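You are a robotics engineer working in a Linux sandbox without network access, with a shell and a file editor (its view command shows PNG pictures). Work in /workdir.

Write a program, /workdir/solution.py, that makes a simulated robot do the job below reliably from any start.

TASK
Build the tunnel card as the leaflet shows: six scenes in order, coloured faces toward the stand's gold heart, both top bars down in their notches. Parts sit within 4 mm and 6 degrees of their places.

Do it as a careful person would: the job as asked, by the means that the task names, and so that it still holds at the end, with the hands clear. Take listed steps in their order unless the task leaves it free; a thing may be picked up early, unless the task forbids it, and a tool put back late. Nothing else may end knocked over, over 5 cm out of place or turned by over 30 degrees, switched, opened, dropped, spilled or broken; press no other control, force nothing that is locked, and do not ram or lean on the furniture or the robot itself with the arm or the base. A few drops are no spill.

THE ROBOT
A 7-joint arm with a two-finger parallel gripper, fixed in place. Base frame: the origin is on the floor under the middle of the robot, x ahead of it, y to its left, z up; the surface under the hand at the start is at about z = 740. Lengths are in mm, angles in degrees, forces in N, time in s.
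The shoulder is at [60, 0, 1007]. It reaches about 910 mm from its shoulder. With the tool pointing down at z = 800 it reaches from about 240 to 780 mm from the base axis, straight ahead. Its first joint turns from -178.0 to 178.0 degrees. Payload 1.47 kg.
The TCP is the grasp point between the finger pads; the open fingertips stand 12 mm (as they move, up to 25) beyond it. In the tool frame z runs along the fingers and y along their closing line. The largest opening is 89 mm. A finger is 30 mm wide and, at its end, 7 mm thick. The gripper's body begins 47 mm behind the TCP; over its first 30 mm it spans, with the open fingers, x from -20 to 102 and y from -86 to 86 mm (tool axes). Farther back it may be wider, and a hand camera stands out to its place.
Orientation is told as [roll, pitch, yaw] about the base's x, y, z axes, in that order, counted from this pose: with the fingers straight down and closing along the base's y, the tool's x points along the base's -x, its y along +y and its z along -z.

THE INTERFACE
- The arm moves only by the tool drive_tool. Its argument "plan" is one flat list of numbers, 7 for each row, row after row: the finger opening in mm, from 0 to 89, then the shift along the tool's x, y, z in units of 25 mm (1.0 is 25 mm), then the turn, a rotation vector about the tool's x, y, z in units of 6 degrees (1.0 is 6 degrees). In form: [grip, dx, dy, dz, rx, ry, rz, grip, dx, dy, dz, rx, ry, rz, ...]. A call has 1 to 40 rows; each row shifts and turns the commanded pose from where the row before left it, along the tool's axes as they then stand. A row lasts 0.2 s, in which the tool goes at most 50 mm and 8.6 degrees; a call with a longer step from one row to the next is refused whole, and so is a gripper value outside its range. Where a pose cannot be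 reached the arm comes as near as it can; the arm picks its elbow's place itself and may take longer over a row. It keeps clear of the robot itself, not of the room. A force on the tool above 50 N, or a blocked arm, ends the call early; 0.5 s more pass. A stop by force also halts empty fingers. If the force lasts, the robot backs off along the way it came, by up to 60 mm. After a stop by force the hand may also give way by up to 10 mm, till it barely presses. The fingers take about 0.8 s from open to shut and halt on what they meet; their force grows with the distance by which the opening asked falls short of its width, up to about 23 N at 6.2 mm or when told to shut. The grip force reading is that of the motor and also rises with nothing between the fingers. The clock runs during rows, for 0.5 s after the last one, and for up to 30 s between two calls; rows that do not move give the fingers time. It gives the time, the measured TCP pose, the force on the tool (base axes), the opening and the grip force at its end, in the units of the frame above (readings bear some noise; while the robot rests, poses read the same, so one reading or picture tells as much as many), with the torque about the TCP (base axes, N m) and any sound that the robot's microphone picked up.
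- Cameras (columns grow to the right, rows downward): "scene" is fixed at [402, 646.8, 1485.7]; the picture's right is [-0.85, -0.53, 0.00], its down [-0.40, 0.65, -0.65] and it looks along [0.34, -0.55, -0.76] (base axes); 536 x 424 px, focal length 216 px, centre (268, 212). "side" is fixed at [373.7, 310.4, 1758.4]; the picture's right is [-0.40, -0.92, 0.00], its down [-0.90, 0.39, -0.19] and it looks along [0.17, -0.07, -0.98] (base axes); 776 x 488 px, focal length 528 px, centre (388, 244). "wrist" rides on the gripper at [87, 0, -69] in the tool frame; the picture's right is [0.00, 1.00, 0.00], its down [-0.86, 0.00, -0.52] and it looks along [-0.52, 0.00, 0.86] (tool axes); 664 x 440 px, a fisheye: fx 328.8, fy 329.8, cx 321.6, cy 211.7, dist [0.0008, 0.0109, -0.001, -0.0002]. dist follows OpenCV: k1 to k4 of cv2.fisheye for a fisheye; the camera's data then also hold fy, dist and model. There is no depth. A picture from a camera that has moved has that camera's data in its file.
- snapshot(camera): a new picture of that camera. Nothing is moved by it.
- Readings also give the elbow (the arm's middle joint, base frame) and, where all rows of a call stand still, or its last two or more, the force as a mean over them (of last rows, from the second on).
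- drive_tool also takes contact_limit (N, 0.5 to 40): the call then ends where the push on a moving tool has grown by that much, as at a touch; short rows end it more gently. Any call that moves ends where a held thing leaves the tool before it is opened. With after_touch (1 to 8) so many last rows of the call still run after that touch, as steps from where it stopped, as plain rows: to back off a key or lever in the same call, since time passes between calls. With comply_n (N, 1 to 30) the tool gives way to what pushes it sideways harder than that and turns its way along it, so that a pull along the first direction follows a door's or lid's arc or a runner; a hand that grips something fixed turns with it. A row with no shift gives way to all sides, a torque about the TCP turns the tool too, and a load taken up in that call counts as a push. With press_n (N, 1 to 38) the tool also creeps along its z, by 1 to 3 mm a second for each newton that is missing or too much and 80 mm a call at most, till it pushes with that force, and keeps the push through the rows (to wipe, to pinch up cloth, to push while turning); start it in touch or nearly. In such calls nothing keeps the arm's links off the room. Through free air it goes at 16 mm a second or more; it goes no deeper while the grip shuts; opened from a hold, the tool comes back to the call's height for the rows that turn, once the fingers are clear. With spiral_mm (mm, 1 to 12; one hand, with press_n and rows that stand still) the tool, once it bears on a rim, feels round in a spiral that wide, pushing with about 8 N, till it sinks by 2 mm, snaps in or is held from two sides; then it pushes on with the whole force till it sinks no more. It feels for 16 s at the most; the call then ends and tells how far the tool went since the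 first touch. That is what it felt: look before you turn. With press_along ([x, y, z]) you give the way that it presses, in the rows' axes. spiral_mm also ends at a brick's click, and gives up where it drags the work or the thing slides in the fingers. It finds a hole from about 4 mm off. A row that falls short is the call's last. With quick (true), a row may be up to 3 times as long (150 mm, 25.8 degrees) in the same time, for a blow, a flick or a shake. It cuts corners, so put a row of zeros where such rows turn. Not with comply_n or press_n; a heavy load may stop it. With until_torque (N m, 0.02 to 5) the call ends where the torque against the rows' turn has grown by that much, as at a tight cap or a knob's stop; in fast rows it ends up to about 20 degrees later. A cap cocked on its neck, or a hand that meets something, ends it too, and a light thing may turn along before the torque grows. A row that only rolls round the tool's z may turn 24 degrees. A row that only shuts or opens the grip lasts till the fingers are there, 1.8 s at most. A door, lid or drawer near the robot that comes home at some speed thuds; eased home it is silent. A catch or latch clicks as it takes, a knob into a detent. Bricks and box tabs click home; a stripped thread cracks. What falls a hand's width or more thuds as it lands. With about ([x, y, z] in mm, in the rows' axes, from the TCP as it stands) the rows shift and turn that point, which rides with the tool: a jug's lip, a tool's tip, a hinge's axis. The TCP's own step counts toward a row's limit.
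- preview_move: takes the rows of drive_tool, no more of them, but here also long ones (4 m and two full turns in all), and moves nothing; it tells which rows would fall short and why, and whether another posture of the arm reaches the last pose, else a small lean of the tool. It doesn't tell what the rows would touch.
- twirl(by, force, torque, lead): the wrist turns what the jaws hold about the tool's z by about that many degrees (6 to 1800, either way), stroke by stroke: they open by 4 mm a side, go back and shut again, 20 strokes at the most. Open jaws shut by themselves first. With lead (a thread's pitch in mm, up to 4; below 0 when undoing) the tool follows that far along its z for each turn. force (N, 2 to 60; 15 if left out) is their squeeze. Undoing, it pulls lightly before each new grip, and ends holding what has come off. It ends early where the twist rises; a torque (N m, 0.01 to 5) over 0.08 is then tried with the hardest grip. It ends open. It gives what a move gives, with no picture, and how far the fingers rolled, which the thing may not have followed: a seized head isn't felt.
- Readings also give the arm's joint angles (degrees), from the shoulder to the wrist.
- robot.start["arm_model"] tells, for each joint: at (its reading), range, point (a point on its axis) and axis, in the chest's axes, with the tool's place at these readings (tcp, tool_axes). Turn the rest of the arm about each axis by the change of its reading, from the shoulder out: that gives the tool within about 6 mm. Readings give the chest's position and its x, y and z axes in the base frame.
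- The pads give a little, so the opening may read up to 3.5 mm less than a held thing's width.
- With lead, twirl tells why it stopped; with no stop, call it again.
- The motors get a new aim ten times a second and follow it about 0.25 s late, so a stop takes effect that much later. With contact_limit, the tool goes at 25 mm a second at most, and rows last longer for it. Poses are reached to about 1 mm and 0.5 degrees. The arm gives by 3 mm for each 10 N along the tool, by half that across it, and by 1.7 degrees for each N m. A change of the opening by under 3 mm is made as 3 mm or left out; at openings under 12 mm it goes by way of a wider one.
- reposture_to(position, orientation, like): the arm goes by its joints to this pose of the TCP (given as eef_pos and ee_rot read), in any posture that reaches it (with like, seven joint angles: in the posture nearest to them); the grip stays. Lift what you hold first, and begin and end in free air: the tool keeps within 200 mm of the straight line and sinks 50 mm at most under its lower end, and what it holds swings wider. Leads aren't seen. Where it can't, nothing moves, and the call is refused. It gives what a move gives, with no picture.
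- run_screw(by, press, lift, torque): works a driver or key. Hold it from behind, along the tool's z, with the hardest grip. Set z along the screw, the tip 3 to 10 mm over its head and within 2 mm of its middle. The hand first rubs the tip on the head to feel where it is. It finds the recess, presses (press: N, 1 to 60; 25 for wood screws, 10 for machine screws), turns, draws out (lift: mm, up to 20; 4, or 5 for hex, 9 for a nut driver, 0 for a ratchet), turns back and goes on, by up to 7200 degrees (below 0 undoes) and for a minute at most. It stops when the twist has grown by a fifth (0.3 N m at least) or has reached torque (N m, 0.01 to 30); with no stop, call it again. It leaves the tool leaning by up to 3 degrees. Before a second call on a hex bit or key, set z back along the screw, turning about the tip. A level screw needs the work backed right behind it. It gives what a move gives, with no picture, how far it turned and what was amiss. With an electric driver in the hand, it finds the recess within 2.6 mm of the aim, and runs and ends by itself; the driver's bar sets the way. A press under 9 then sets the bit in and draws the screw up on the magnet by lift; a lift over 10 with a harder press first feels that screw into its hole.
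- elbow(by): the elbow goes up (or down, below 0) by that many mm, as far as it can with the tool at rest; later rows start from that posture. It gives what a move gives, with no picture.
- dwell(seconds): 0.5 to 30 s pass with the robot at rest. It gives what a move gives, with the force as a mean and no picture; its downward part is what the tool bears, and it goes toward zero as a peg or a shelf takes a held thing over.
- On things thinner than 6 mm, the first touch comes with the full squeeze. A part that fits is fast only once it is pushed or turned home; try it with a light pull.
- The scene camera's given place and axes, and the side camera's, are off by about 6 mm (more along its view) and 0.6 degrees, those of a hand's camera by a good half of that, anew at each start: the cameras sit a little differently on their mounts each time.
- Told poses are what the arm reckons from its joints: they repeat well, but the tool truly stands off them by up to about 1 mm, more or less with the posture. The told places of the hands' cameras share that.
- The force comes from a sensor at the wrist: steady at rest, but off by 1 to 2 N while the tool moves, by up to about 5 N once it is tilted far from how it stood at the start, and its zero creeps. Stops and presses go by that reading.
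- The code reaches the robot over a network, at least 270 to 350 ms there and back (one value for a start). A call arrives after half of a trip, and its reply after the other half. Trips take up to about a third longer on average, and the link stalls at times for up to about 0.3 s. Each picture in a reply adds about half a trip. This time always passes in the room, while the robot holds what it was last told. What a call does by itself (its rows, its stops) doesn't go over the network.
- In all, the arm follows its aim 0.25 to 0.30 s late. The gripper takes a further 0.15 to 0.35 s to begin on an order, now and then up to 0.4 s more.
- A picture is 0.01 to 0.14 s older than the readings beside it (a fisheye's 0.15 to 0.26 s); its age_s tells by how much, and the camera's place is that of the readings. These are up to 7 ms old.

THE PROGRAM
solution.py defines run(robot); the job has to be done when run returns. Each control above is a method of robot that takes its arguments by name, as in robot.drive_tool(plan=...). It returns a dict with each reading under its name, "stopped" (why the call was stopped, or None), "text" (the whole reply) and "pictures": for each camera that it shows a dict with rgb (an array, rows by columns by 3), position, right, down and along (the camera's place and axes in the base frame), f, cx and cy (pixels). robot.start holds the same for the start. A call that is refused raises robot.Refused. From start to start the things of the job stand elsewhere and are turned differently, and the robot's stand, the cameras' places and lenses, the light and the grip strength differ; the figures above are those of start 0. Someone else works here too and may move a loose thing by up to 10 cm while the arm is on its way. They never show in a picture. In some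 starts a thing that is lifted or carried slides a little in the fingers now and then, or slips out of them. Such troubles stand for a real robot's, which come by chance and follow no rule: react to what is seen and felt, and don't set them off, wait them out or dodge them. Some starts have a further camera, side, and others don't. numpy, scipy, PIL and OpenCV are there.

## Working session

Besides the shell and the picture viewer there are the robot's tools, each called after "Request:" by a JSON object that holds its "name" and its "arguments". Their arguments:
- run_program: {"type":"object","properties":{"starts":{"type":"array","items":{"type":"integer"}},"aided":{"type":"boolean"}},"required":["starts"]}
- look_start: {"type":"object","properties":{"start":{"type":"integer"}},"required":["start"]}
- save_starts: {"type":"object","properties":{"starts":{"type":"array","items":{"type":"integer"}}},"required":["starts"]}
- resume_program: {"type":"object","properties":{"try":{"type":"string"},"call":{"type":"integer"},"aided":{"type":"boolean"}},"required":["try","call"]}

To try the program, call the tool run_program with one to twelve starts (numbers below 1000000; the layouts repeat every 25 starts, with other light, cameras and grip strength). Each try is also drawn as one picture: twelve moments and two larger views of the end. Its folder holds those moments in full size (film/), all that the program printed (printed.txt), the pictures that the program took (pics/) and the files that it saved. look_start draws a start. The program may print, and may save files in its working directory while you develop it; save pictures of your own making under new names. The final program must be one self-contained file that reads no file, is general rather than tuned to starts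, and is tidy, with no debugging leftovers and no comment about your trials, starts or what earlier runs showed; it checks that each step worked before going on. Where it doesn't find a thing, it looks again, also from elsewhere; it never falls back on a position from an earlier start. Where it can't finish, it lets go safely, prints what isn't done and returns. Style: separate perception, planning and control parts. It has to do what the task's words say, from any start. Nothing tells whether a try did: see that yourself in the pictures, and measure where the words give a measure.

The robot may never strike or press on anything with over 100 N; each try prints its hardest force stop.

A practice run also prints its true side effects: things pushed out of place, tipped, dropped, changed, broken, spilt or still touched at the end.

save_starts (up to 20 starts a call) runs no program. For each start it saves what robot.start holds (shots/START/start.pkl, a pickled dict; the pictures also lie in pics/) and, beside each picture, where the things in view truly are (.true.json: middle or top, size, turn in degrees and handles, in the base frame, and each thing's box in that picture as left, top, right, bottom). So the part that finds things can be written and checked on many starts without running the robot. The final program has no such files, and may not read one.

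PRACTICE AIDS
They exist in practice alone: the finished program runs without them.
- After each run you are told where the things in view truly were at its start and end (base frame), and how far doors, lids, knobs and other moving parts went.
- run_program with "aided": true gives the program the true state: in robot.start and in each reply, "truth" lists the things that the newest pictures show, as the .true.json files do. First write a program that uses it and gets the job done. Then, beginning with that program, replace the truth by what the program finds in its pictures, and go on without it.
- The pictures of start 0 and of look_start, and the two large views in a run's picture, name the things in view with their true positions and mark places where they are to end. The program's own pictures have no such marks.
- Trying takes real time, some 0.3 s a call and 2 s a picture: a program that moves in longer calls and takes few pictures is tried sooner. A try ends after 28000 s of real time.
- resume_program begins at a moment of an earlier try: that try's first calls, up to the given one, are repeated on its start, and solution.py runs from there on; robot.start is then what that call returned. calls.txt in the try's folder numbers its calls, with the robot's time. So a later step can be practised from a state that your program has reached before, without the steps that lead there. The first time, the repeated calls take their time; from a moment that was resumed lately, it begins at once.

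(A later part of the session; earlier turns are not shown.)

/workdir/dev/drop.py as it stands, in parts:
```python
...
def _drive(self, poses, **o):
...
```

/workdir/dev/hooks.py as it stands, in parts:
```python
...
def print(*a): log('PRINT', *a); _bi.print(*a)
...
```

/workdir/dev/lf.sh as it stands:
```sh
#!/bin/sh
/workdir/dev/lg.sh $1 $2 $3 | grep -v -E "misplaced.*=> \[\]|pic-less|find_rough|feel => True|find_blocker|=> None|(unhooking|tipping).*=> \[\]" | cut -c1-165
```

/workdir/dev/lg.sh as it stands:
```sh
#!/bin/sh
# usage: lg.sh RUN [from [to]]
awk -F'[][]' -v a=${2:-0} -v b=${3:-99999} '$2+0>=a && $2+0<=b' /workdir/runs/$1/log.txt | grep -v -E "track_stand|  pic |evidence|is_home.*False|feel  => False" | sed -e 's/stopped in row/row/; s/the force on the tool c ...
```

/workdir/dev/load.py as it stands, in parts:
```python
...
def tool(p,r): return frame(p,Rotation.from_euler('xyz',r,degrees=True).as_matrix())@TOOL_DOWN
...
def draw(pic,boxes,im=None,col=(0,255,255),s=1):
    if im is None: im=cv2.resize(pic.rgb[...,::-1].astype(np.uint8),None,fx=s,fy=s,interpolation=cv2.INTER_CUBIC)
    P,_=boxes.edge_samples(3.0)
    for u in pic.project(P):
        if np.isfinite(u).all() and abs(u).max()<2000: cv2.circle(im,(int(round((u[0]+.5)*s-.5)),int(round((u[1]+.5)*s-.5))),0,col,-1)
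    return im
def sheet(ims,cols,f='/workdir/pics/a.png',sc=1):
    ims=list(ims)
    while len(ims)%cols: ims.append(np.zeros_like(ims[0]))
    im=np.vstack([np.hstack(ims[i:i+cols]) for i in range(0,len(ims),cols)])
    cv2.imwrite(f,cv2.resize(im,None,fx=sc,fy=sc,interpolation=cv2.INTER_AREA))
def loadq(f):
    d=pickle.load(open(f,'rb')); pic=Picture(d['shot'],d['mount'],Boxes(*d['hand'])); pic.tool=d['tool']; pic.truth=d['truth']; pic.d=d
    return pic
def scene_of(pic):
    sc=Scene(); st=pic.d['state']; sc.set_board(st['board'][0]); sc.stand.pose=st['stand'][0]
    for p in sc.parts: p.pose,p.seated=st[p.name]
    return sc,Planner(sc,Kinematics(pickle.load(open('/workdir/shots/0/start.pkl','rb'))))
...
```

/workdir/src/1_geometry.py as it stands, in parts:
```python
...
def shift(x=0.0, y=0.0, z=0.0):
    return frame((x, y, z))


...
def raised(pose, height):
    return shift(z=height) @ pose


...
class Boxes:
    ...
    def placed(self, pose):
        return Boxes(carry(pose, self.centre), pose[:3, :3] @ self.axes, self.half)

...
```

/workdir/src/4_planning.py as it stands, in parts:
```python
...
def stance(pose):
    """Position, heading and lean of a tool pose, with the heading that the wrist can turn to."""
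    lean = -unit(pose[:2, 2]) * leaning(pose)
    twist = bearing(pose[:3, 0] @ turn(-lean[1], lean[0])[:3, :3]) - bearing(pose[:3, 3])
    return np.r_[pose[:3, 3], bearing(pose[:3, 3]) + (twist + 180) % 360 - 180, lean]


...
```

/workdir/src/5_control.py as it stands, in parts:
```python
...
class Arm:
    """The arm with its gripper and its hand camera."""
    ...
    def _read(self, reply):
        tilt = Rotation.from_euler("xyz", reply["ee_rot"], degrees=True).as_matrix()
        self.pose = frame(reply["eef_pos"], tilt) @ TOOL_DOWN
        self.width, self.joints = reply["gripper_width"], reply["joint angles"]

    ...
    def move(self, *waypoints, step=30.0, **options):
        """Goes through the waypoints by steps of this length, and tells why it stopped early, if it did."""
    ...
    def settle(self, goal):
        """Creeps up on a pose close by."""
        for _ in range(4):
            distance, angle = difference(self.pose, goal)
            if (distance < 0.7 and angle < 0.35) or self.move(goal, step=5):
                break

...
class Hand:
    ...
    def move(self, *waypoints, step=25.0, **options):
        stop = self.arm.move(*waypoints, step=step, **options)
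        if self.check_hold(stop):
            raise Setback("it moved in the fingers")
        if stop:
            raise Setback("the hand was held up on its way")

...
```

View /workdir/pics/a.png

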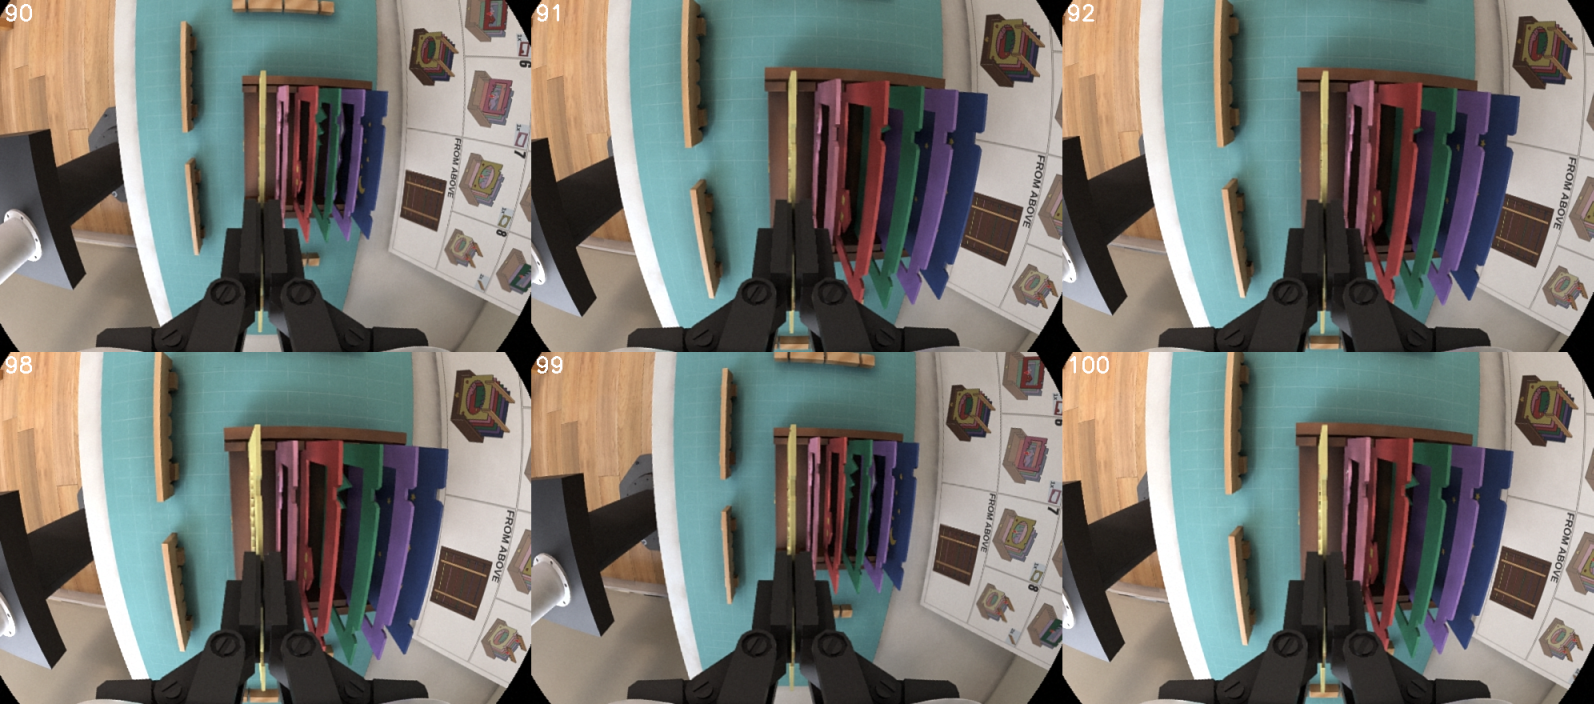

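```bash
cd /workdir && sed -n 1,290p src/3_perception.py
```

```text
# ======================================================================================
# Perception
# ======================================================================================

# Hues as (log red/green, log blue/green), counted from the board's teal to cancel the light's cast.
HUES = (("teal", 0.02, -0.01), ("grey", 0.39, -0.03), ("timber", 0.60, -0.32), ("timber", 0.74, -0.20),
        ("navy", 0.15, 0.41), ("purple", 0.56, 0.41), ("green", -0.26, -0.25), ("red", 1.15, -0.03),
        ("pink", 0.77, 0.15), ("yellow", 0.40, -0.47))
COLOURS = [name for name, _, _ in HUES] + ["walnut"]      # walnut is timber darker than DARK
DARK = -0.32
TYPICAL_TEAL = np.array([-0.37, 0.03, 4.85], np.float32)

Edges = namedtuple("Edges", "picture points pixels normals missed")
Fit = namedtuple("Fit", "pose hits misses doubt")


class Picture:
    """A picture with its camera, and each pixel's colour class."""

    def __init__(self, shot, mount=np.eye(4), hand=None):
        axes = np.column_stack([shot["right"], shot["down"], shot["along"]])
        self.told = frame(shot["position"], Rotation.from_matrix(axes).as_matrix())
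        self.pose = self.told @ mount
        self.focal = np.array([shot["f"], shot.get("fy", shot["f"])])
        self.centre = np.array([shot["cx"], shot["cy"]])
        self.lens = np.r_[1.0, shot["dist"]] if shot.get("model") == "fisheye" else None
        self.hand = hand or Boxes.spanning()
        self.rgb = np.asarray(shot["rgb"], np.float32)
        self.size = np.array(self.rgb.shape[1::-1])
        logs = np.log(cv2.GaussianBlur(self.rgb, (0, 0), 0.8) + 8)
        tone = np.dstack([logs[..., 0] - logs[..., 1], logs[..., 2] - logs[..., 1], logs.mean(2)])
        teal = (tone[..., 0] < -0.24) & (np.abs(tone[..., 1]) < 0.17)
        tone -= np.median(tone[teal], axis=0) if teal.sum() > 1500 else TYPICAL_TEAL
        self.hue = np.argmin([(tone[..., 0] - a) ** 2 + (tone[..., 1] - b) ** 2 for _, a, b in HUES], axis=0)
        self.brightness = tone[..., 2].copy()
        self.hue[self.mask("timber") & (self.brightness < DARK)] = COLOURS.index("walnut")

    @property
    def eye(self):
        return self.pose[:3, 3]

    def mask(self, *colours):
        return np.array([name in colours for name in COLOURS])[self.hue]

    def _bend(self, angle):
        return angle * np.polynomial.polynomial.polyval(angle ** 2, self.lens)

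    def project(self, points, camera=None):
        camera = self.pose if camera is None else camera
        local = (points - camera[:3, 3]) @ camera[:3, :3]
        if self.lens is None:
            return local[..., :2] / local[..., 2:] * self.focal + self.centre
        radius = norm(local[..., :2], axis=-1, keepdims=True) + 1e-9
        return local[..., :2] / radius * self._bend(np.arctan2(radius, local[..., 2:])) * self.focal + self.centre

    def rays(self, pixels):
        flat = (pixels - self.centre) / self.focal
        if self.lens is None:
            return unit(np.c_[flat, np.ones(len(flat))]) @ self.pose[:3, :3].T
        angles = np.linspace(0, 1.6, 200)
        angle = np.interp(norm(flat, axis=1), self._bend(angles), angles)
        return np.c_[unit(flat) * np.sin(angle)[:, None], np.cos(angle)] @ self.pose[:3, :3].T

    def on_level(self, pixels, height):
        """Where the pixels' rays come down to a height."""
        rays = self.rays(pixels)
        return self.eye + rays * (height - self.eye[2]) / np.minimum(rays[:, 2:], -0.05)

    def holds(self, pixels, border=8):
        inside = ((pixels > border) & (pixels < self.size - border)).all(-1)
        return inside if self.lens is None else inside & (norm((pixels - self.centre) / self.focal, axis=-1) < 1.0)

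    def sees(self, points, screens):
        return self.holds(self.project(points)) & ~(screens + self.hand).crossed(self.eye, points, margin=2.5)

    def share(self, mask, points, screens):
        """How many of the points that are in sight lie on the mask, and how many are in sight."""
        seen = points[self.sees(points, screens)]
        return np.array([sample(mask, self.project(seen)).sum() if len(seen) else 0.0, len(seen)])


def sample(image, pixels):
    grid = pixels.reshape(-1, pixels.shape[-2], 2).astype(np.float32)
    values = cv2.remap(image.astype(np.float32, copy=False), grid, None, cv2.INTER_LINEAR)
    return values.reshape(pixels.shape[:-1] + image.shape[2:])


def pixels_of(mask):
    return np.argwhere(mask)[:, ::-1].astype(float)


def opened(mask, size):
    return cv2.morphologyEx(mask.astype(np.uint8), cv2.MORPH_OPEN, np.ones((size, size), np.uint8)) > 0


# ---- Fine poses, from the outlines of known shapes


def find_steps(picture, colours, pixels, normals, reach, against=None):
    """Finds where the colours end along each normal. Gives the places, which count, and where the colours lack."""
    offsets = np.arange(-reach - 4, reach + 4.1, 0.5)
    lines = pixels[:, None] + offsets[:, None] * normals[:, None]
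    own = sample(picture.mask(*colours), lines)
    other = 1 - own if against is None else sample(picture.mask(*against), lines)
    inside, outside = (own[:, 2:-14] + own[:, 4:-12]) / 2, (other[:, 12:-4] + other[:, 14:-2]) / 2
    if colours == WOOD:
        # Pale wood also ends where darker wood or shade begins.
        brightness = sample(picture.brightness, lines)
        outside = np.maximum(outside, (brightness[:, 3:-13] - brightness[:, 13:-3]).clip(0, 0.4) / 0.4)
    rows = np.arange(len(pixels))
    best = (inside + outside - 0.02 * np.abs(offsets[8:-8])).argmax(1)
    across = normals[:, None, ::-1] * (1, -1)
    profile = np.mean([sample(picture.rgb, lines + side * across) for side in (-1, 0, 1)], axis=0)
    window = profile[rows[:, None], best[:, None] + np.arange(1, 16)]
    contrast = window[:, -1] - window[:, 0]
    blend = ((window - window[:, :1]) * contrast[:, None]).sum(2) / ((contrast ** 2).sum(1)[:, None] + 1e-6)
    place = offsets[best + 8] + 3.5 - 0.5 * (blend.clip(-0.2, 1.2).sum(1) - 0.5)
    found = (inside[rows, best] > 0.7) & (outside[rows, best] > 0.45) & (norm(contrast, axis=1) > 14)
    lacking = own[:, len(offsets) // 2 - 7:len(offsets) // 2 - 2].max(1) < 0.3
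    return pixels + place[:, None] * normals, found, lacking


def find_edges(picture, body, pose, screens, reach):
    """Looks for a body's outline near where this pose puts it."""
    eye = carry(inv(pose), picture.eye)
    points, along = body.edges
    outward = unit(np.cross(along, points - eye))
    one_side, other_side = (body.shape.crossed(eye, points + side * outward, beyond=True) for side in (0.3, -0.3))
    outward[one_side] *= -1
    keep = (one_side != other_side) & ~body.shape.crossed(eye, points + 2.5 * outward, beyond=True)
    keep &= body.shape.crossed(eye, points - 2.5 * outward, beyond=True)
    keep &= picture.sees(carry(pose, points), screens)
    if not keep.any():
        return Edges(picture, np.zeros((0, 3)), np.zeros((0, 2)), np.zeros((0, 2)), 0)
    points = points[keep]
    pixels, ahead, out = (picture.project(carry(pose, points + 0.5 * way)) for way in (0, along[keep], outward[keep]))
    normals = unit(ahead - pixels)[:, ::-1] * (1, -1)
    normals *= np.sign(((out - pixels) * normals).sum(1, keepdims=True))
    against = None if isinstance(body, Plate) else ("grey",) if "teal" in body.colours else ("teal",)
    places, found, lacking = find_steps(picture, body.colours_from(eye), pixels, normals, reach, against)
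    return Edges(picture, points[found], places[found], normals[found], int(lacking.sum()))


def edge_errors(edges, pose, camera=None):
    return ((edges.picture.project(carry(pose, edges.points), camera) - edges.pixels) * edges.normals).sum(1)


def refine(body, guess, pictures, screens, spread, pivot=(0, 0, 0)):
    """Fits a body's outline to the pictures; spread tells how far each freedom may be from the guess."""
    def pose(scaled):
        return guess @ shift(*pivot) @ motion(scaled * spread) @ inv(shift(*pivot))

    def errors(scaled):
        return np.concatenate([[]] + [edge_errors(edges, pose(scaled)) for edges in found])

    state = np.zeros(6)
    for reach, scale in ((12, 3.0), (6, 1.0), (2.5, 0.6), (1.5, 0.6)):
        found = [find_edges(picture, body, pose(state), screens, reach) for picture in pictures]
        result = least_squares(lambda scaled: np.r_[errors(scaled), scaled], state, loss="soft_l1", f_scale=scale)
        state = result.x
    slope = result.jac[:-6] / spread
    doubt = np.sqrt(np.diag(inv(slope.T @ slope + np.diag(1 / np.square(spread)))))
    return Fit(pose(state), int((np.abs(errors(state)) < 1.3).sum()), sum(edges.missed for edges in found), doubt)


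def is_sound(fit, hits=25, misses=0.15, doubt=1.0):
    return fit is not None and fit.hits >= hits and fit.misses <= misses * fit.hits and fit.doubt[:3].max() < doubt


def calibrate(scene, pictures):
    """Fits the board, the stand and the hand camera's mount together, and gives the mount."""
    board, stand = scene.board.pose, scene.stand.pose
    spread = np.array([20, 20, 5, 20, 20, 5, 5, 4, 4, 6, 0.4, 0.4, 0.4])

    def unpack(scaled):
        v = scaled * spread
        on_board = board @ motion([v[0], v[1], v[6], 0, 0, v[2]])
        return {scene.board: on_board, scene.fixtures: on_board,
                scene.stand: stand @ motion([v[3], v[4], v[6], 0, 0, v[5]])}, motion(v[7:])

    def errors(scaled):
        poses, mount = unpack(scaled)
        return np.concatenate([edge_errors(edges, poses[body], edges.picture.told @ mount)
                               * (1.0 if body is scene.stand else 0.5) for body, edges in found] + [scaled])

    state = np.zeros(len(spread))
    for reach, scale in ((14, 3.0), (7, 1.0), (3, 0.5), (1.5, 0.5)):
        found = [(body, find_edges(picture, body, pose, scene.things([body]), reach))
                 for picture in pictures for body, pose in unpack(state)[0].items()]
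        state = least_squares(errors, state, loss="soft_l1", f_scale=scale).x
        poses, mount = unpack(state)
        for picture in pictures:
            picture.pose = picture.told @ mount
    scene.set_board(poses[scene.board])
    scene.set_stand(poses[scene.stand])
    return mount


# ---- Rough poses, from coloured areas


def teal_area(pictures):
    """By how much the largest teal area on the table misses the board's size, and its pose."""
    cell, span = 5.0, 1300.0
    grid = np.zeros((int(2 * span / cell),) * 2, np.uint8)
    for picture in pictures:
        points = picture.on_level(pixels_of(opened(picture.mask("teal"), 3)), TABLE_HEIGHT + BOARD_THICKNESS)
        cells = ((points[norm(points[:, :2], axis=1) < span - cell, :2] + span) / cell).astype(int)
        grid[cells[:, 1], cells[:, 0]] = 1
    grid = opened(cv2.morphologyEx(grid, cv2.MORPH_CLOSE, np.ones((3, 3), np.uint8)), 3)
    count, labels, stats, _ = cv2.connectedComponentsWithStats(grid.astype(np.uint8))
    if count < 2 or stats[1:, cv2.CC_STAT_AREA].max() * cell ** 2 < 20000:
        return np.inf, None
    area = pixels_of(labels == 1 + stats[1:, cv2.CC_STAT_AREA].argmax())
    centre, size, heading = cv2.minAreaRect(((area + 0.5) * cell - span).astype(np.float32))
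    pose = shift(*centre, TABLE_HEIGHT + BOARD_THICKNESS) @ turn(z=heading + (90 if size[0] > size[1] else 0))
    return np.abs(np.sort(size) - 2 * BOARD_HALF).max(), pose if pose[:2, 0] @ pose[:2, 3] > 0 else pose @ turn(z=180)


def find_board(pictures):
    """The teal area of one picture or of all, whichever has most nearly the board's size."""
    return min((teal_area(group) for group in [pictures] + [[one] for one in pictures]), key=lambda area: area[0])


Clue = namedtuple("Clue", "picture rays distances")
STRIDE = 3


def gather_clue(picture, body, scene):
    """The rays that only this body explains, and each pixel's distance from them and from where the body may be."""
    def thinned(mask):
        return mask[::STRIDE, ::STRIDE]

    def covered_by(shape, margin):
        return shape.crossed(picture.eye, picture.eye + rays, margin, beyond=True).reshape(grey.shape)

    grey, timber, walnut = (thinned(picture.mask(colour)) for colour in ("grey", "timber", "walnut"))
    bright = thinned(picture.brightness)
    pixels = pixels_of(np.ones_like(grey)) * STRIDE
    rays, board = picture.rays(pixels), scene.board.pose
    blind = covered_by(picture.hand, 3) | ~picture.holds(pixels, 2).reshape(grey.shape)
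    others = [part for part in scene.parts if part is not body and part.pose is not None]
    cards = covered_by(Boxes.joined(part.boxes for part in others if part.is_card), 3)
    wood = covered_by(Boxes.joined([scene.fixtures.boxes] + [part.boxes for part in others if not part.is_card]), 2.5)
    on_board = covered_by(scene.board.boxes, -3)
    near_board = covered_by(Boxes.spanning((TABLE_FRONT + 4, 185, -520, 520, -9, -8)).placed(board), 0)
    if body is scene.stand:
        own, possible = walnut & near_board & ~wood, ~thinned(picture.mask("teal"))
    else:
        stand = covered_by(scene.stand.boxes, 2.5)
        if body.is_card:
            face, label = thinned(picture.mask(*body.colours)), covered_by(BOARD_LABEL.placed(board), 0)
            own = face | grey & on_board & ~(cards | wood | label) & (~stand | (bright > 0))
            possible = face | grey | cards | wood | stand
        else:
            own, possible = timber & near_board & ~wood & (~stand | (bright > -0.2)), timber | cards | walnut & ~stand
    distances = [cv2.distanceTransform((~mask).astype(np.uint8), cv2.DIST_L2, 3).clip(0, 200) * STRIDE
                 for mask in (own & ~blind, possible | blind)]
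    return Clue(picture, rays[opened(own & ~blind, 2).ravel()], distances)


def densest_spot(clues, scene):
    """The place above the board that most of the clues' rays pass; None if there are too few."""
    grid = np.mgrid[-220:220:15, -520:520:15, 5:140:30].reshape(3, -1).T
    spots, votes = carry(scene.board.pose, grid), np.zeros(len(grid))
    for clue in clues:
        rays, ways = clue.rays[::1 + len(clue.rays) // 300], spots - clue.picture.eye
        off = (ways ** 2).sum(1)[:, None] - (ways @ rays.T) ** 2
        votes += np.sqrt(np.exp(-off / (2 * 45.0 ** 2)).sum(1) * len(clue.rays) / max(len(rays), 1))
    return spots[votes.argmax()] if votes.max() > 6 else None


def mismatch(body, clues, poses, floor, mistrust):
    """For many poses at once: how badly the body covers its rays and keeps to where it may be.

    The mistrust weighs those of its points that may be where the pose has them, but are not seen there.
    """
    def penalty(distance):
        return (distance / (distance + 5) + np.minimum(distance, 80) / 250).mean(1)

    ends = np.vstack([body.shape.centre - body.shape.half, body.shape.centre + body.shape.half])
    middle, half = (ends.min(0) + ends.max(0)) / 2, np.ptp(ends, axis=0) / 2
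    axes, places = poses[:, :3, :3], poses[:, :3, 3]
    points = body.solid_points() @ axes.transpose(0, 2, 1) + places[:, None]
    total = np.maximum(floor - points[..., 2].min(1), 0) / 20
    for picture, rays, distances in clues:
        if len(rays) > 10:
            ways = rays[::1 + len(rays) // 120] @ axes
            eye = (picture.eye - places)[:, None] @ axes - middle
            i, j = [1, 2, 0], [2, 0, 1]
```

```bash
cd /workdir && grep -l "does not go into" runs/0[2-3]*/log.txt; for r in $(ls runs | grep -E "start(107|132)$"); do echo == $r; dev/lf.sh $r | grep -A7 "choose_transfer window" | head -12; done; echo; dev/lf.sh 035_start154 | head -60
```

```text
runs/026_start117/log.txt
runs/029_start135/log.txt
runs/031_start142/log.txt
runs/032_start142/log.txt
runs/035_start154/log.txt
runs/035_start157/log.txt
== 024_start107
[ 427.1] choose_transfer window card => T(depth 30 open 20 scoop 0 at [-1.3 47.5] pick [607.6 416.9 849.2 89.8 -0.1 -15. ] -> hover 44 [578.2 190.7 823.4 69.2 -69.3 
[ 452.7] held_pose p46 => [[607.5 415.7 941.7 69. -69.5 -69.5],0.3] 
[ 459.2] held_pose p47 => [[577.4 190.6 957.7 69. -69.4 -69.5],0.7] 
[ 466.1] held_pose p48 => [[577.6 190.9 867.2 69. -69.4 -69.5],0.3] 
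[ 472.7] stop [577.4 192.2 871.3 90.2 -0.3 -15. ] row 26: touch [-0.1, -0.1, 0.8] w 2.0
[ 488.1] fit_standing window card [p49,p50] => Fit([577.6 191.7 823.7 68.8 -69.4 -69.2] hits 131 miss 5 doubt 1.05) 
[ 488.1] is_home window card => True 
[ 498.3] fit_standing right bar [p51] => Fit([487.8 101.9 764.8 69. -69. -69.5] hits 48 miss 0 doubt 0.47) 
== 029_start132
[ 876.9] choose_transfer window card => T(depth 34 open 20 scoop 0 at [14.4 43.3] pick [607.4 400.3 844.7 89.8 0. 0.1] -> hover 44 [578.1 189.3 823.1 69.2 -69.4 -69.
[ 876.9] unhooking window card => [0. 0. 0.] 
[ 893.8] grasp width 1.9
[ 901.8] held_pose p90 => [[607.8 415.4 941.8 69.2 -69.3 -69.3],0.0] 
[ 907.6] PRINT forced drop window card [577. 174.1 987. 89.6 -0.1 0.2]
[ 914.4] PRINT window card: it slipped out of the fingers
[ 967.3] fit_anyhow window card [p94,p95,p96,p97] => Fit([577.5 197. 838.4 80.1 -62.3 -78.3] hits 302 miss 34 doubt 0.17) 
[ 967.3] choose_transfer window card => T(depth 22 open 20 scoop 0 at [-15.1 55.2] pick [578.3 198.6 895.6 90.8 -0. 1.3] -> hover 44 [578.1 189.7 823.1 69.3 -69.3 -6
[ 967.3] unhooking window card => [0. 0. 0.] 
[ 986.5] grasp width 1.9
[1011.3] stop [578.2 205.1 879. 90.1 0.3 14.9] row 26: touch [1.6, 0.8, 0.4] w 1.9
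[1027.6] fit_standing window card [p100,p101] => Fit([576.9 189.8 823.5 68.9 -68.9 -69.5] hits 133 miss 5 doubt 1.08) 

[ 0.0] PRINT plan ['sky card', 'cottage card', 'left bar'] ('side',)
[ 21.8] search_stand [p1,p2,p3] => Fit([626.4 191. 749. 0. 0. -0. ] hits 351 miss 7 doubt 0.17) (2.8s)
[ 58.7] calibrate [p1,p2,p3,p4,p5,p6] => [ 1. 3.1 -1.3 -0.4 0.1 -0. ] 
[ 66.5] fit_standing sky card [p9] => Fit([608.2 -35.9 802.3 67.6 -67.7 -70.3] hits 113 miss 3 doubt 0.47) 
[ 70.3] choose_transfer sky card => T(depth 34 open 20 scoop 0 at [ 0. 43.3] pick [606.2 -35.9 845.7 89.9 0. 0. ] -> hover 44 [686.7 189.1 824.3 69.2 -69.3 -69.3]) 
[ 88.8] grasp width 2.1
[ 96.2] held_pose p11 => [[607. -37.5 922.6 69.2 -69.6 -69. ],0.1] 
[ 102.7] PRINT forced drop sky card [678.8 166.1 980.6 90. -0. 0.1]
[ 110.0] PRINT sky card: it slipped out of the fingers
[ 167.4] fit_anyhow sky card [p15,p16,p17,p18] => Fit([722.4 162.1 782.9 -34.8 19.4 -85.9] hits 482 miss 10 doubt 0.14) (3.2s)
[ 167.4] choose_transfer sky card => T(depth 22 open 15 scoop 15 at [74.7 -0.7] pick [728.7 89.5 797.8 144.2 0.1 -60.2] -> hover 40 [606.1 -35.9 821.8 -0.1 -90. -0.1
[ 204.5] grasp width 6.3
[ 237.3] stop [606.2 -36.2 907.8 -90. -0.1 -15. ] row 18: touch [0.5, 0.0, 0.6] w 2.1
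[ 248.9] stop [606. -36.5 910.1 -90. 0.4 -15.3] row 17: touch [-0.3, -0.4, 1.2] w 2.1
[ 258.1] stop [608.3 -36. 907.7 -90. -0. -15.1] row 19: touch [-0.3, 0.1, 1.2] w 2.1
[ 268.4] stop [603.6 -36.5 910.3 -89.9 -0.1 -15.2] row 17: touch [0.2, -0.1, 0.9] w 2.1
[ 280.2] stop [608.6 -36.4 910.4 -89.9 -0.2 -15.1] row 18: touch [-0.3, -0.2, 0.7] w 2.1
[ 290.8] stop [607. -35.7 907.8 -90. -0.1 -15. ] row 19: touch [-0.2, -0.2, 1.2] w 2.1
[ 292.8] PRINT sky card: it does not go into its place
[ 312.8] stop [606.9 -36.2 907.8 -90. -0. -15. ] row 19: touch [0.2, 0.1, 0.9] w 2.1
[ 321.9] stop [604.9 -36. 910.4 -90. 0.1 -14.9] row 17: touch [-0.4, -0.6, 1.1] w 2.1
[ 332.4] stop [607.9 -36. 907.9 -90. 0.1 -15. ] row 18: touch [0.0, 0.0, 1.2] w 2.1
[ 339.9] stop [603.9 -36.6 910.2 -90. -0. -15. ] row 17: touch [0.2, -0.3, 1.2] w 2.1
[ 350.1] stop [609.2 -36.4 910.3 -90. 0.1 -14.9] row 18: touch [0.1, -0.6, 0.8] w 2.1
[ 358.0] stop [606.4 -35.7 907.4 -90. -0. -14.9] row 19: touch [0.6, -0.3, 0.7] w 2.1
[ 362.9] stop [606.9 -35.1 907.6 -90. -0. -15. ] row 10: touch [0.2, -0.3, 1.0] w 2.1
[ 422.8] fit_anyhow sky card [p24,p25,p26,p27] => Fit([603.4 11.1 822.4 0. -92.3 0. ] hits 390 miss 13 doubt 0.30) (3.5s)
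[ 422.8] choose_transfer sky card => T(depth 34 open 20 scoop 0 at [ 8.9 45.2] pick [603. 56.2 831.3 88.9 -1.6 53. ] -> hover 44 [686.6 189. 824.3 69.2 -69.3 -69.3])
[ 456.6] grasp width 2.1
[ 488.1] stop [686.9 179.7 868.4 89.9 -0.1 -37. ] row 26: touch [0.2, 0.1, 1.3] w 2.1
[ 504.5] fit_standing sky card [p31,p32] => Fit([685.7 189.1 825.2 69.7 -69. -69.5] hits 130 miss 5 doubt 1.05) 
[ 504.5] is_home sky card => True 
[ 510.2] fit_standing mountain card [p33] => Fit([563.5 414.1 802.4 67.6 -68. -70.4] hits 120 miss 2 doubt 0.45) 
[ 510.2] choose_transfer mountain card => T(depth 34 open 20 scoop 0 at [ 0. 43.3] pick [561.7 414.1 845.7 89.7 0. 0.1] -> hover 44 [665.2 188.9 824.3 69.2 -69.4 -69
[ 525.2] grasp width 1.8
[ 532.9] held_pose p35 => [[561.3 412.8 948.1 69. -69.6 -69.7],0.6] 
[ 539.9] held_pose p36 => [[666.2 188.2 959.5 69.1 -69.7 -68.8],0.0] 
[ 546.8] held_pose p37 => [[665.9 188. 868.8 69.1 -69.1 -69.4],0.3] 
[ 554.9] stop [665.8 189.7 872. 90. 0.3 -0.2] row 26: touch [0.0, -0.2, 0.5] w 1.8
[ 570.1] fit_standing mountain card [p38,p39] => Fit([665. 189.8 824.6 68.8 -70.3 -69.1] hits 142 miss 2 doubt 0.98) 
[ 570.1] is_home mountain card => True 
[ 579.7] fit_standing forest card [p40] => Fit([652.9 -36. 802.2 67.4 -67.8 -70.3] hits 124 miss 1 doubt 0.45) 
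[ 579.7] choose_transfer forest card => T(depth 34 open 20 scoop 0 at [ 0. 43.3] pick [650.8 -35.8 845.6 89.9 0. 0.2] -> hover 44 [644.1 189. 824.3 69.2 -69.4 -69.4]
[ 600.0] grasp width 1.8
[ 607.6] held_pose p42 => [[651.5 -36.8 944.1 69.2 -69.3 -69.2],0.1] 
[ 614.3] held_pose p43 => [[645.9 188. 958.7 68.9 -69.8 -69.6],0.1] 
[ 621.4] held_pose p44 => [[643.8 188. 868. 69. -69.4 -69.2],0.0] 
[ 630.9] stop [643.5 190. 868.4 89.9 0.1 0.2] row 26: touch [0.4, -0.7, 0.4] w 1.8
[ 648.1] fit_standing forest card [p45,p46] => Fit([642.6 190. 824. 68.5 -70. -69.4] hits 142 miss 5 doubt 1.05) 
[ 648.1] is_home forest card => True 
[ 653.8] fit_standing cottage card [p47] => Fit([653.6 414.2 802.5 67.5 -67.8 -70.5] hits 119 miss 3 doubt 0.45) 
[ 653.8] choose_transfer cottage card => T(depth 30 open 20 scoop 0 at [13.1 47.5] pick [651.4 401.2 850. 89.8 -0.1 -15. ] -> hover 44 [621. 189.1 824.3 69.2 -69.4 -
[ 677.7] grasp width 2.1
[ 683.1] stop [651.4 401.5 948.2 89.9 -0.3 -15.1] row 4: the held thing left the tool[0.4, -0.7, 0.8] w 0.0
[ 685.4] PRINT cottage card: it slipped out of the fingers
[ 689.5] fit_standing cottage card [p49] => Fit([651.6 416.8 802.6 69.3 -69.2 -69.1] hits 113 miss 4 doubt 0.47) 
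[ 689.5] choose_transfer cottage card => T(depth 30 open 20 scoop 0 at [13.1 47.5] pick [651.6 403.8 850.1 90.1 0. -14.9] -> hover 44 [621. 189.1 824.3 69.2 -69.4 -6
[ 707.3] grasp width 2.1
[ 713.6] stop [651.6 404. 991.8 90.1 0. -14.9] row 7: the held thing left the tool[0.8, -0.2, 0.0] w 0.0
[ 716.0] PRINT cottage card: it slipped out of the fingers
```

```bash
cd /workdir/dev && cat > t31.py <<'EOF'
exec(open('load.py').read())
ims=[]
for n in (85,86,91,92):
    p=loadq(f'../runs/035_start157/p{n:03d}.pkl'); sc,pl=scene_of(p)
    im=draw(p,sc.stand.boxes,s=3)
    for c in sc.cards[:5]:
        if c.pose is not None: draw(p,c.boxes,im,(0,255,0),3)
    if p.d['hold'] is not None and n>90: draw(p,sc.cards[5].shape.placed(p.tool@p.d['hold']),im,(255,255,255),3)
    ims.append(im[100:1100,650:1650])
sheet(ims,2,sc=0.8)
EOF
python t31.py
```

```text
(no output)
```

View /workdir/pics/a.png

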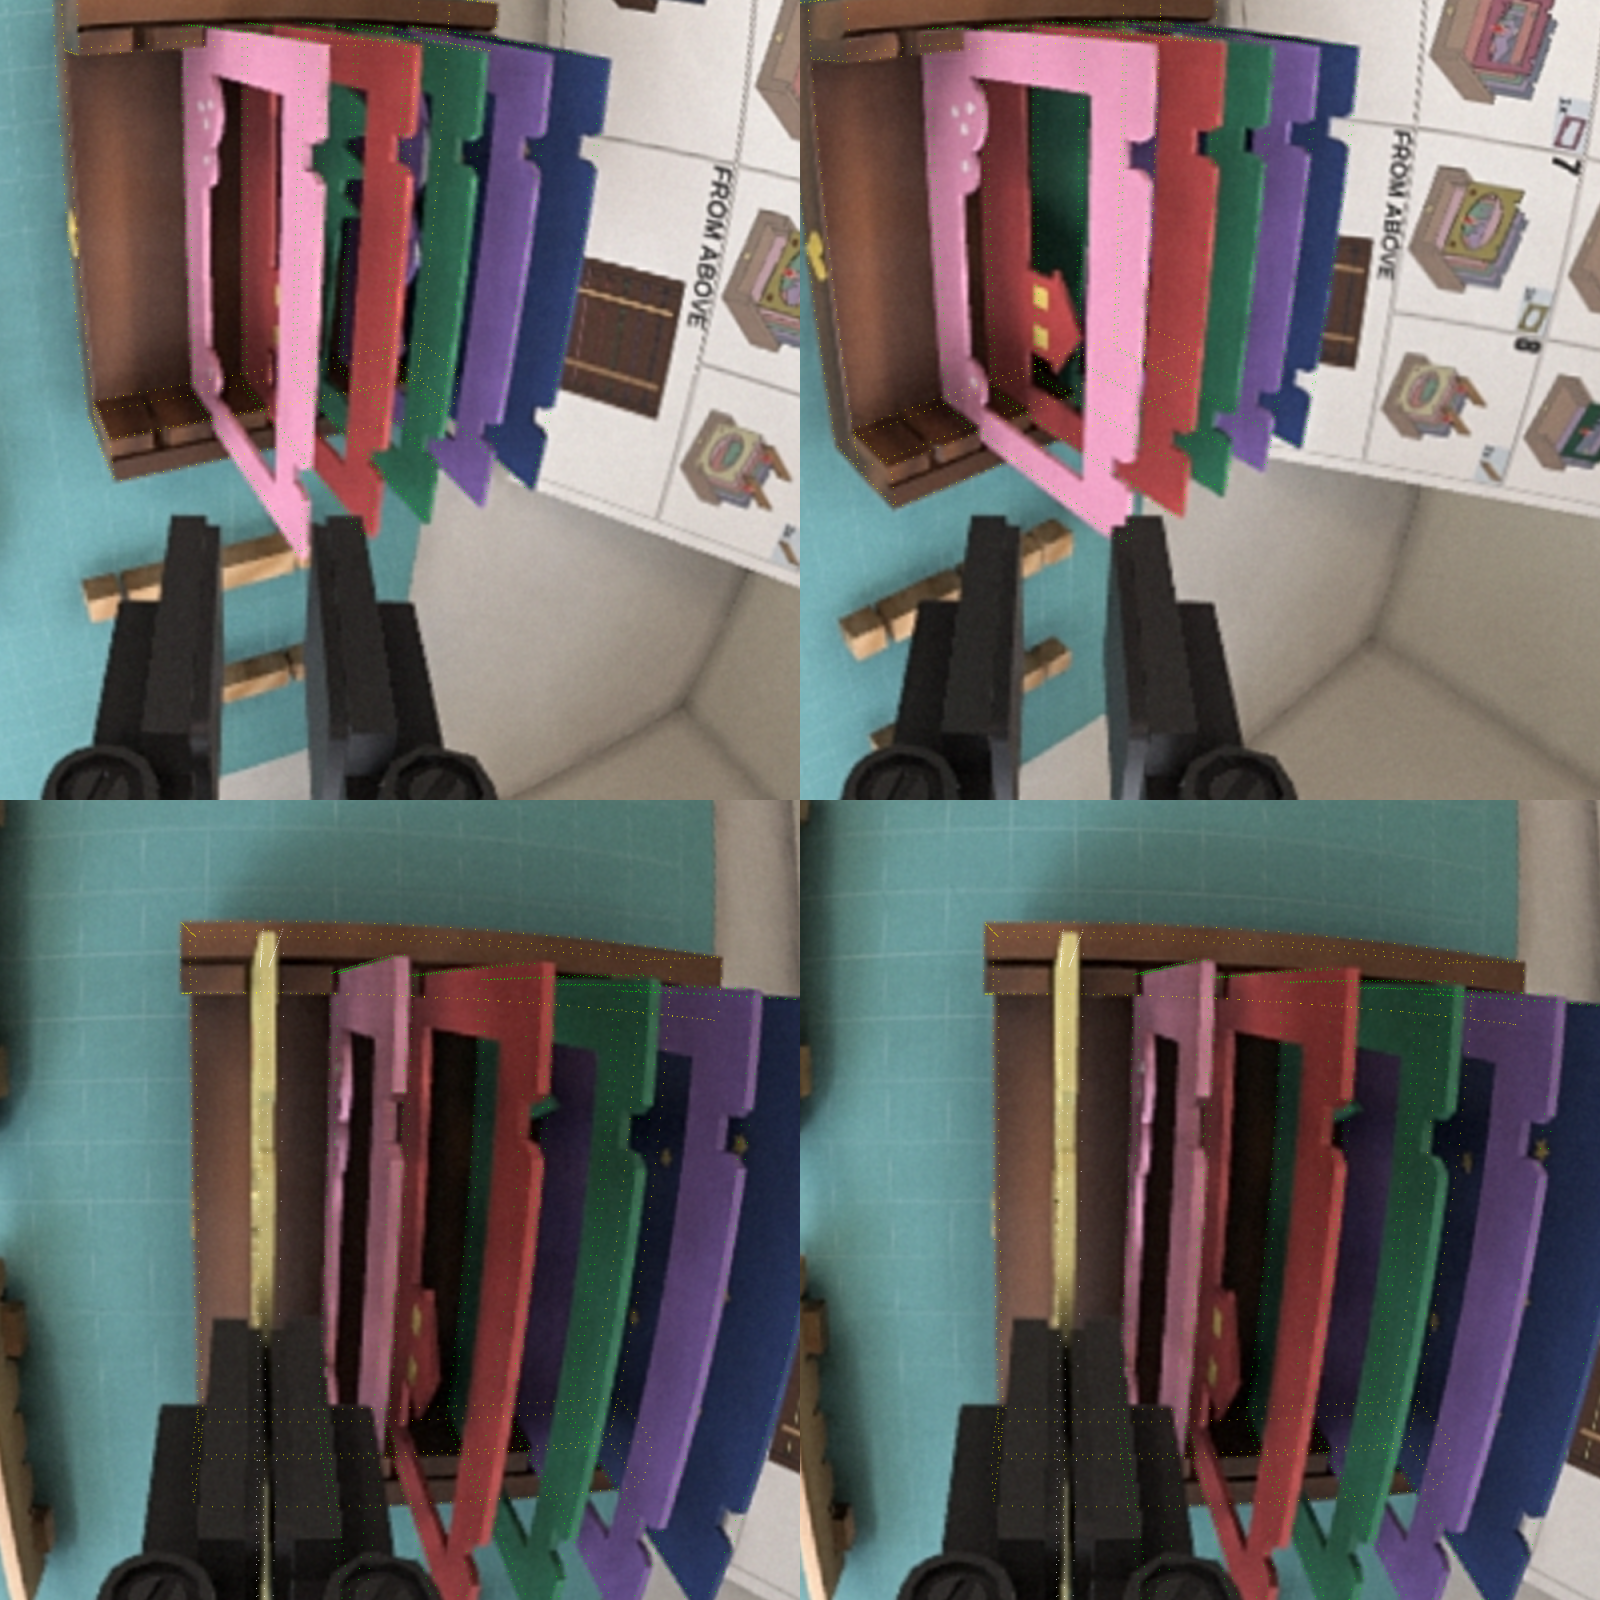

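```bash
cd /workdir && cat dev/mkresume.py; cat mk.sh; cat dev/ed.py; cat dev/drop.py; grep -n -E "^ *[0-9]+" runs/035_start157/calls.txt | awk '$0 ~ / 10(0|1)[0-9]\./' | cut -c1-150 | head -30; head -5 runs/035_start157/calls.txt | cut -c1-200
```

```text
"""usage: mkresume.py RUN PICNO -> dev/resume.py that restores the state saved with that picture; prints the call number"""
import sys,pickle,numpy as np,re
run,n=sys.argv[1],int(sys.argv[2])
d=pickle.load(open(f'/workdir/runs/{run}/p{n:03d}.pkl','rb'))
st=pickle.load(open('/workdir/shots/0/start.pkl','rb'))
L=lambda T: None if T is None else np.round(T,6).tolist()
state={k:(L(p),s) for k,(p,s) in d['state'].items()}
start={k:st[k] for k in ('arm_model','chest position','chest axes')}
open('/workdir/dev/resume.py','w').write(f'''
_STATE={state!r}
_START={start!r}
_kin0=Kinematics.__init__
Kinematics.__init__=lambda self,start:_kin0(self,_START)
def _survey(self):
    sc=self.scene; self.arm.mount=np.array({L(d['mount'])!r}); sc.set_board(np.array(_STATE['board'][0])); sc.stand.pose=np.array(_STATE['stand'][0])
    for p in sc.parts:
        T,s=_STATE[p.name]; p.pose=None if T is None else np.array(T); p.seated=p.verified=bool(s) and p.name not in {sys.argv[3:]!r}
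Builder.survey=_survey
_install0=Builder.install
Builder.install=lambda self,part: part.verified or _install0(self,part)
''')
t=[float(l[1:7]) for l in open(f'/workdir/runs/{run}/log.txt') if re.search(rf'pic {n} ',l)][0]
print(t,[l.strip() for l in open(f'/workdir/runs/{run}/calls.txt') if abs(float(l.split()[1])-t)<1.5])
import os
if os.environ.get('ONLY'): open('/workdir/dev/resume.py','a').write(f"\n_install1=Builder.install\nBuilder.install=lambda self,part: (part.verified or _install1(self,part)) and part.name!={os.environ['ONLY']!r}\n")
#!/bin/sh
# usage: mk.sh [extra dev files]; without arguments the plain program
cd /workdir; cat src/[0-9]_*.py "$@" > solution.py; python -m py_compile solution.py && wc -l solution.py; rm -rf __pycache__
def sub(p,a,b):
    s=open('/workdir/'+p).read(); assert s.count(a)==1,(p,a,s.count(a)); open('/workdir/'+p,'w').write(s.replace(a,b))
G,K,P,N,C=('src/1_geometry.py','src/2_kit.py','src/3_perception.py','src/4_planning.py','src/5_control.py')
H='dev/hooks.py'

# practice only: opens the fingers on the way, to exercise the recovery
DROP_SEED, DROP_COUNT, DROP_FROM = 4, 3, range(8)
_init1 = Builder.__init__
def _init(self, robot):
    _init1(self, robot)
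    rng = _S['rng'] = np.random.default_rng([DROP_SEED, int(np.asarray(robot.start['pictures']['wrist']['rgb']).sum())])
    _S['drops'] = [self.scene.parts[k].name for k in rng.choice(list(DROP_FROM), DROP_COUNT, replace=False)]
    gone = [(), ('side',), ('side', 'scene')][rng.integers(3)]
    for name in gone: robot.start['pictures'].pop(name, None)
    log('PRINT plan', _S['drops'], gone)
Builder.__init__ = _init
_drive1 = Arm._drive
def _drive(self, poses, **o):
    part = _S['b'].hand.part if hasattr(_S['b'], 'hand') else None
    if part is not None and part.name in _S.get('drops', ()) and len(poses) > 4 and (norm((poses[-1] - self.aim)[:2, 3]) > 50 and _S['rng'].random() < 0.75 or norm((poses[-1] - self.aim)[:3, 3]) > 60 and _S['rng'].random() < (0.3 if poses[-1][2, 3] > self.aim[2, 3] else 1)):
        _S['drops'].remove(part.name); k = int(_S['rng'].integers(1, len(poses) - 1))
        r = _drive1(self, poses[:k], **o)
        if r: return r
        self.opening = 14; _drive1(self, poses[k:k + 2]); log('PRINT forced drop', part.name, stance(self.pose))
        self.rest(1.0); self.opening = 0; _drive1(self, [self.aim]); self.rest(0.5)
        return 'the held thing left the tool'
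    return _drive1(self, poses, **o)
Arm._drive = _drive
553:553 1000.3 s drive_tool
554:554 1003.3 s drive_tool
555:555 1004.6 s dwell
556:556 1004.9 s snapshot
557:557 1010.1 s drive_tool
558:558 1011.4 s dwell
559:559 1011.7 s snapshot
560:560 1013.2 s drive_tool
561:561 1016.6 s drive_tool
562:562 1018.3 s drive_tool
563:563 1019.5 s drive_tool
1 6.5 s reposture_to
2 8.6 s drive_tool
3 8.9 s preview_move
4 10.9 s drive_tool
5 12.2 s dwell
```

```bash
cd /workdir && cat > dev/exp2.py <<'EOF'

def run(robot):
    np.set_printoptions(suppress=True, legacy='1.25', precision=2)
    arm = Arm.__new__(Arm); arm.robot = robot; arm._read(robot.dwell(seconds=0.5)); arm.aim = arm.pose; arm.opening = 0
    home = arm.pose; print(stance(home))
    for dx, dy in ((0, 0), (-1.2, 0), (0, -0.7), (-1.2, -0.7), (-1.2, 1.2)):
        arm.settle(shift(dx, dy) @ home); top = arm.aim
        f0 = np.array(robot.dwell(seconds=0.5)['contact_force'])
        arm.move(raised(top, -12), step=4)
        print('offset', dx, dy)
        for k in range(12):
            arm._drive([raised(arm.aim, -0.7)])
            r = robot.dwell(seconds=0.5); f = np.array(r['contact_force']) - f0
            print('  ', np.array(r['eef_pos']), f, np.array(r['wrist_torque']))
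            if f[2] > 6: break
        arm.move(top, step=5)
EOF
./mk.sh dev/exp2.py
```

```text
1843 solution.py
```

Request:
{"name": "resume_program", "arguments": {"try": "035_start157", "call": 560}}

```text
start 157: the program ran to its end; ended at 1187 s after 141 calls; force stops 0; side effects: tc window is still touched; picture: runs/036_start157/film.png
truly, at the start (base frame, mm): sky scene card middle [609.0, -35.0, 801.0], turned -90.0 degrees; mountain scene card middle [564.0, 415.0, 801.0], turned -90.0 degrees; forest scene card middle [654.0, -35.0, 801.0], turned -90.0 degrees; cottage scene card middle [654.0, 415.0, 801.0], turned -90.0 degrees; garden scene card middle [564.0, -35.0, 801.0], turned -90.0 degrees; window scene card middle [605.0, 415.0, 802.0], turned -90.0 degrees; notched top bar middle [487.0, 278.0, 765.0], turned 0.0 degrees; notched top bar middle [487.0, 102.0, 765.0], turned 0.0 degrees
truly, at the end (base frame, mm): sky scene card middle [687.0, 192.0, 823.0], turned -90.0 degrees; mountain scene card middle [665.0, 191.0, 823.0], turned -90.0 degrees; forest scene card middle [643.0, 191.0, 823.0], turned -90.0 degrees; cottage scene card middle [622.0, 192.0, 823.0], turned -90.0 degrees; garden scene card middle [599.0, 191.0, 823.0], turned -90.0 degrees; window scene card middle [577.0, 193.0, 841.0], turned -90.0 degrees; notched top bar middle [487.0, 278.0, 765.0], turned 0.0 degrees; notched top bar middle [487.0, 102.0, 765.0], turned 0.0 degrees; grooved card stand middle [632.0, 191.0, 775.0], turned -90.0 degrees; teal work board middle [572.0, 190.0, 752.0], turned -90.0 degrees; tunnel card leaflet middle [881.0, 224.0, 873.0], turned -86.0 degrees
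.8  2. ] [0.08 0.11 0.02]
   [577.5 191.2 898.8] [-0.2 -0.9  2.2] [0.07 0.08 0.  ]
   [577.9 190.7 898.7] [-0.4 -1.2  3.8] [0.12 0.12 0.02]
   [577.9 190.8 898.6] [-0.3 -1.4  3.9] [0.1  0.07 0.  ]
   [578.  190.5 898.3] [ 0.  -2.   4.9] [0.11 0.15 0.03]
   [578.2 190.1 898.1] [-0.1 -2.   5.1] [0.12 0.15 0.02]
   [578.5 190.  897.8] [-0.5 -1.6  6.6] [0.04 0.14 0.  ]
offset 0 -0.7
   [578.9 190.7 901.3] [ 0.2 -0.2  0.2] [-0.01  0.14  0.01]
   [579.  190.7 901.3] [ 0.2 -0.3  0.3] [-0.01  0.13  0.02]
   [578.9 190.7 900.5] [-0.1 -0.2  0. ] [0.   0.08 0.  ]
   [578.8 190.6 899.2] [ 0.3 -0.6  0.2] [0.04 0.15 0.01]
   [578.8 190.6 899.2] [ 0.3 -0.3  0.1] [0.01 0.16 0.01]
   [579.  190.8 898.3] [ 0.5 -0.6  0. ] [0.04 0.17 0.02]
   [579.  190.6 898.1] [ 0.3 -1.2  2.2] [0.11 0.13 0.01]
   [579.  190.5 897.9] [ 0.3 -1.1  2.9] [0.15 0.14 0.  ]
   [579.2 190.5 897.9] [ 0.  -1.   4.4] [ 0.1   0.14 -0.01]
   [579.2 190.5 897.9] [ 0.  -1.   4.4] [ 0.1   0.12 -0.01]
   [579.5 190.4 897.7] [-0.2 -1.1  5.9] [ 0.06  0.17 -0.01]
   [579.6 190.4 897.7] [-0.5 -1.9  7.3] [ 0.06  0.16 -0.01]
offset -1.2 -0.7
   [577.6 190.3 901.5] [ 0.2 -0.3  0.6] [-0.02  0.14  0.04]
   [577.6 190.3 901.5] [ 0.3 -0.2  0.3] [-0.02  0.15  0.04]
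   [577.5 190.3 900.6] [ 0.2 -0.4  0.2] [0.   0.13 0.03]
   [577.7 190.2 899.7] [ 0.1 -0.1  0.2] [-0.04  0.12  0.02]
   [577.5 190.4 898.5] [ 0.1 -0.3  0.5] [-0.02  0.12  0.02]
   [577.5 190.4 898.5] [-0.2 -0.2  0.6] [-0.04  0.07  0.01]
   [577.6 190.2 898. ] [-0.2 -0.5  2. ] [-0.01  0.07  0.01]
   [577.4 190.1 897.9] [-0.2 -0.9  2.9] [0.06 0.09 0.01]
   [577.7 190.  897.8] [-0.5 -1.   4.4] [0.06 0.1  0.01]
   [577.7 190.  897.8] [-0.6 -0.8  4.3] [0.06 0.05 0.01]
   [577.7 190.1 897.7] [-0.4 -1.5  6. ] [0.01 0.08 0.02]
   [578.2 190.  897.7] [ 0.2 -0.8  7.2] [0.01 0.16 0.02]
offset -1.2 1.2
   [576.7 193.  902.4] [-0.1  2.6 -0.4] [-0.02  0.09  0.02]
   [576.7 192.8 901.4] [-0.1  2.4 -0.5] [0.01 0.09 0.01]
   [576.7 192.8 901.4] [ 0.   2.4 -0.4] [0.01 0.1  0.02]
   [576.8 192.7 900.2] [ 0.   2.6 -0.5] [-0.03  0.1   0.01]
   [576.9 192.6 899.7] [0.1 2.2 0.8] [-0.01  0.09  0.01]
   [576.9 192.4 899.5] [-0.1  1.8  1.8] [0.09 0.08 0.  ]
   [577.3 192.  899.2] [0.  1.3 3.1] [0.13 0.1  0.01]
   [577.3 192.  899.1] [-0.1  1.5  3.1] [0.09 0.08 0.01]
   [577.4 191.7 898.9] [0.1 0.7 4.4] [0.08 0.11 0.01]
   [578.  191.6 898.6] [-0.5  0.   4.8] [0.06 0.12 0.02]
   [577.6 191.4 898.4] [0.2 0.2 4.6] [0.05 0.14 0.02]
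   [578.7 190.8 897.9] [-0.3 -0.7  5.7] [0.08 0.15 0.02]
```

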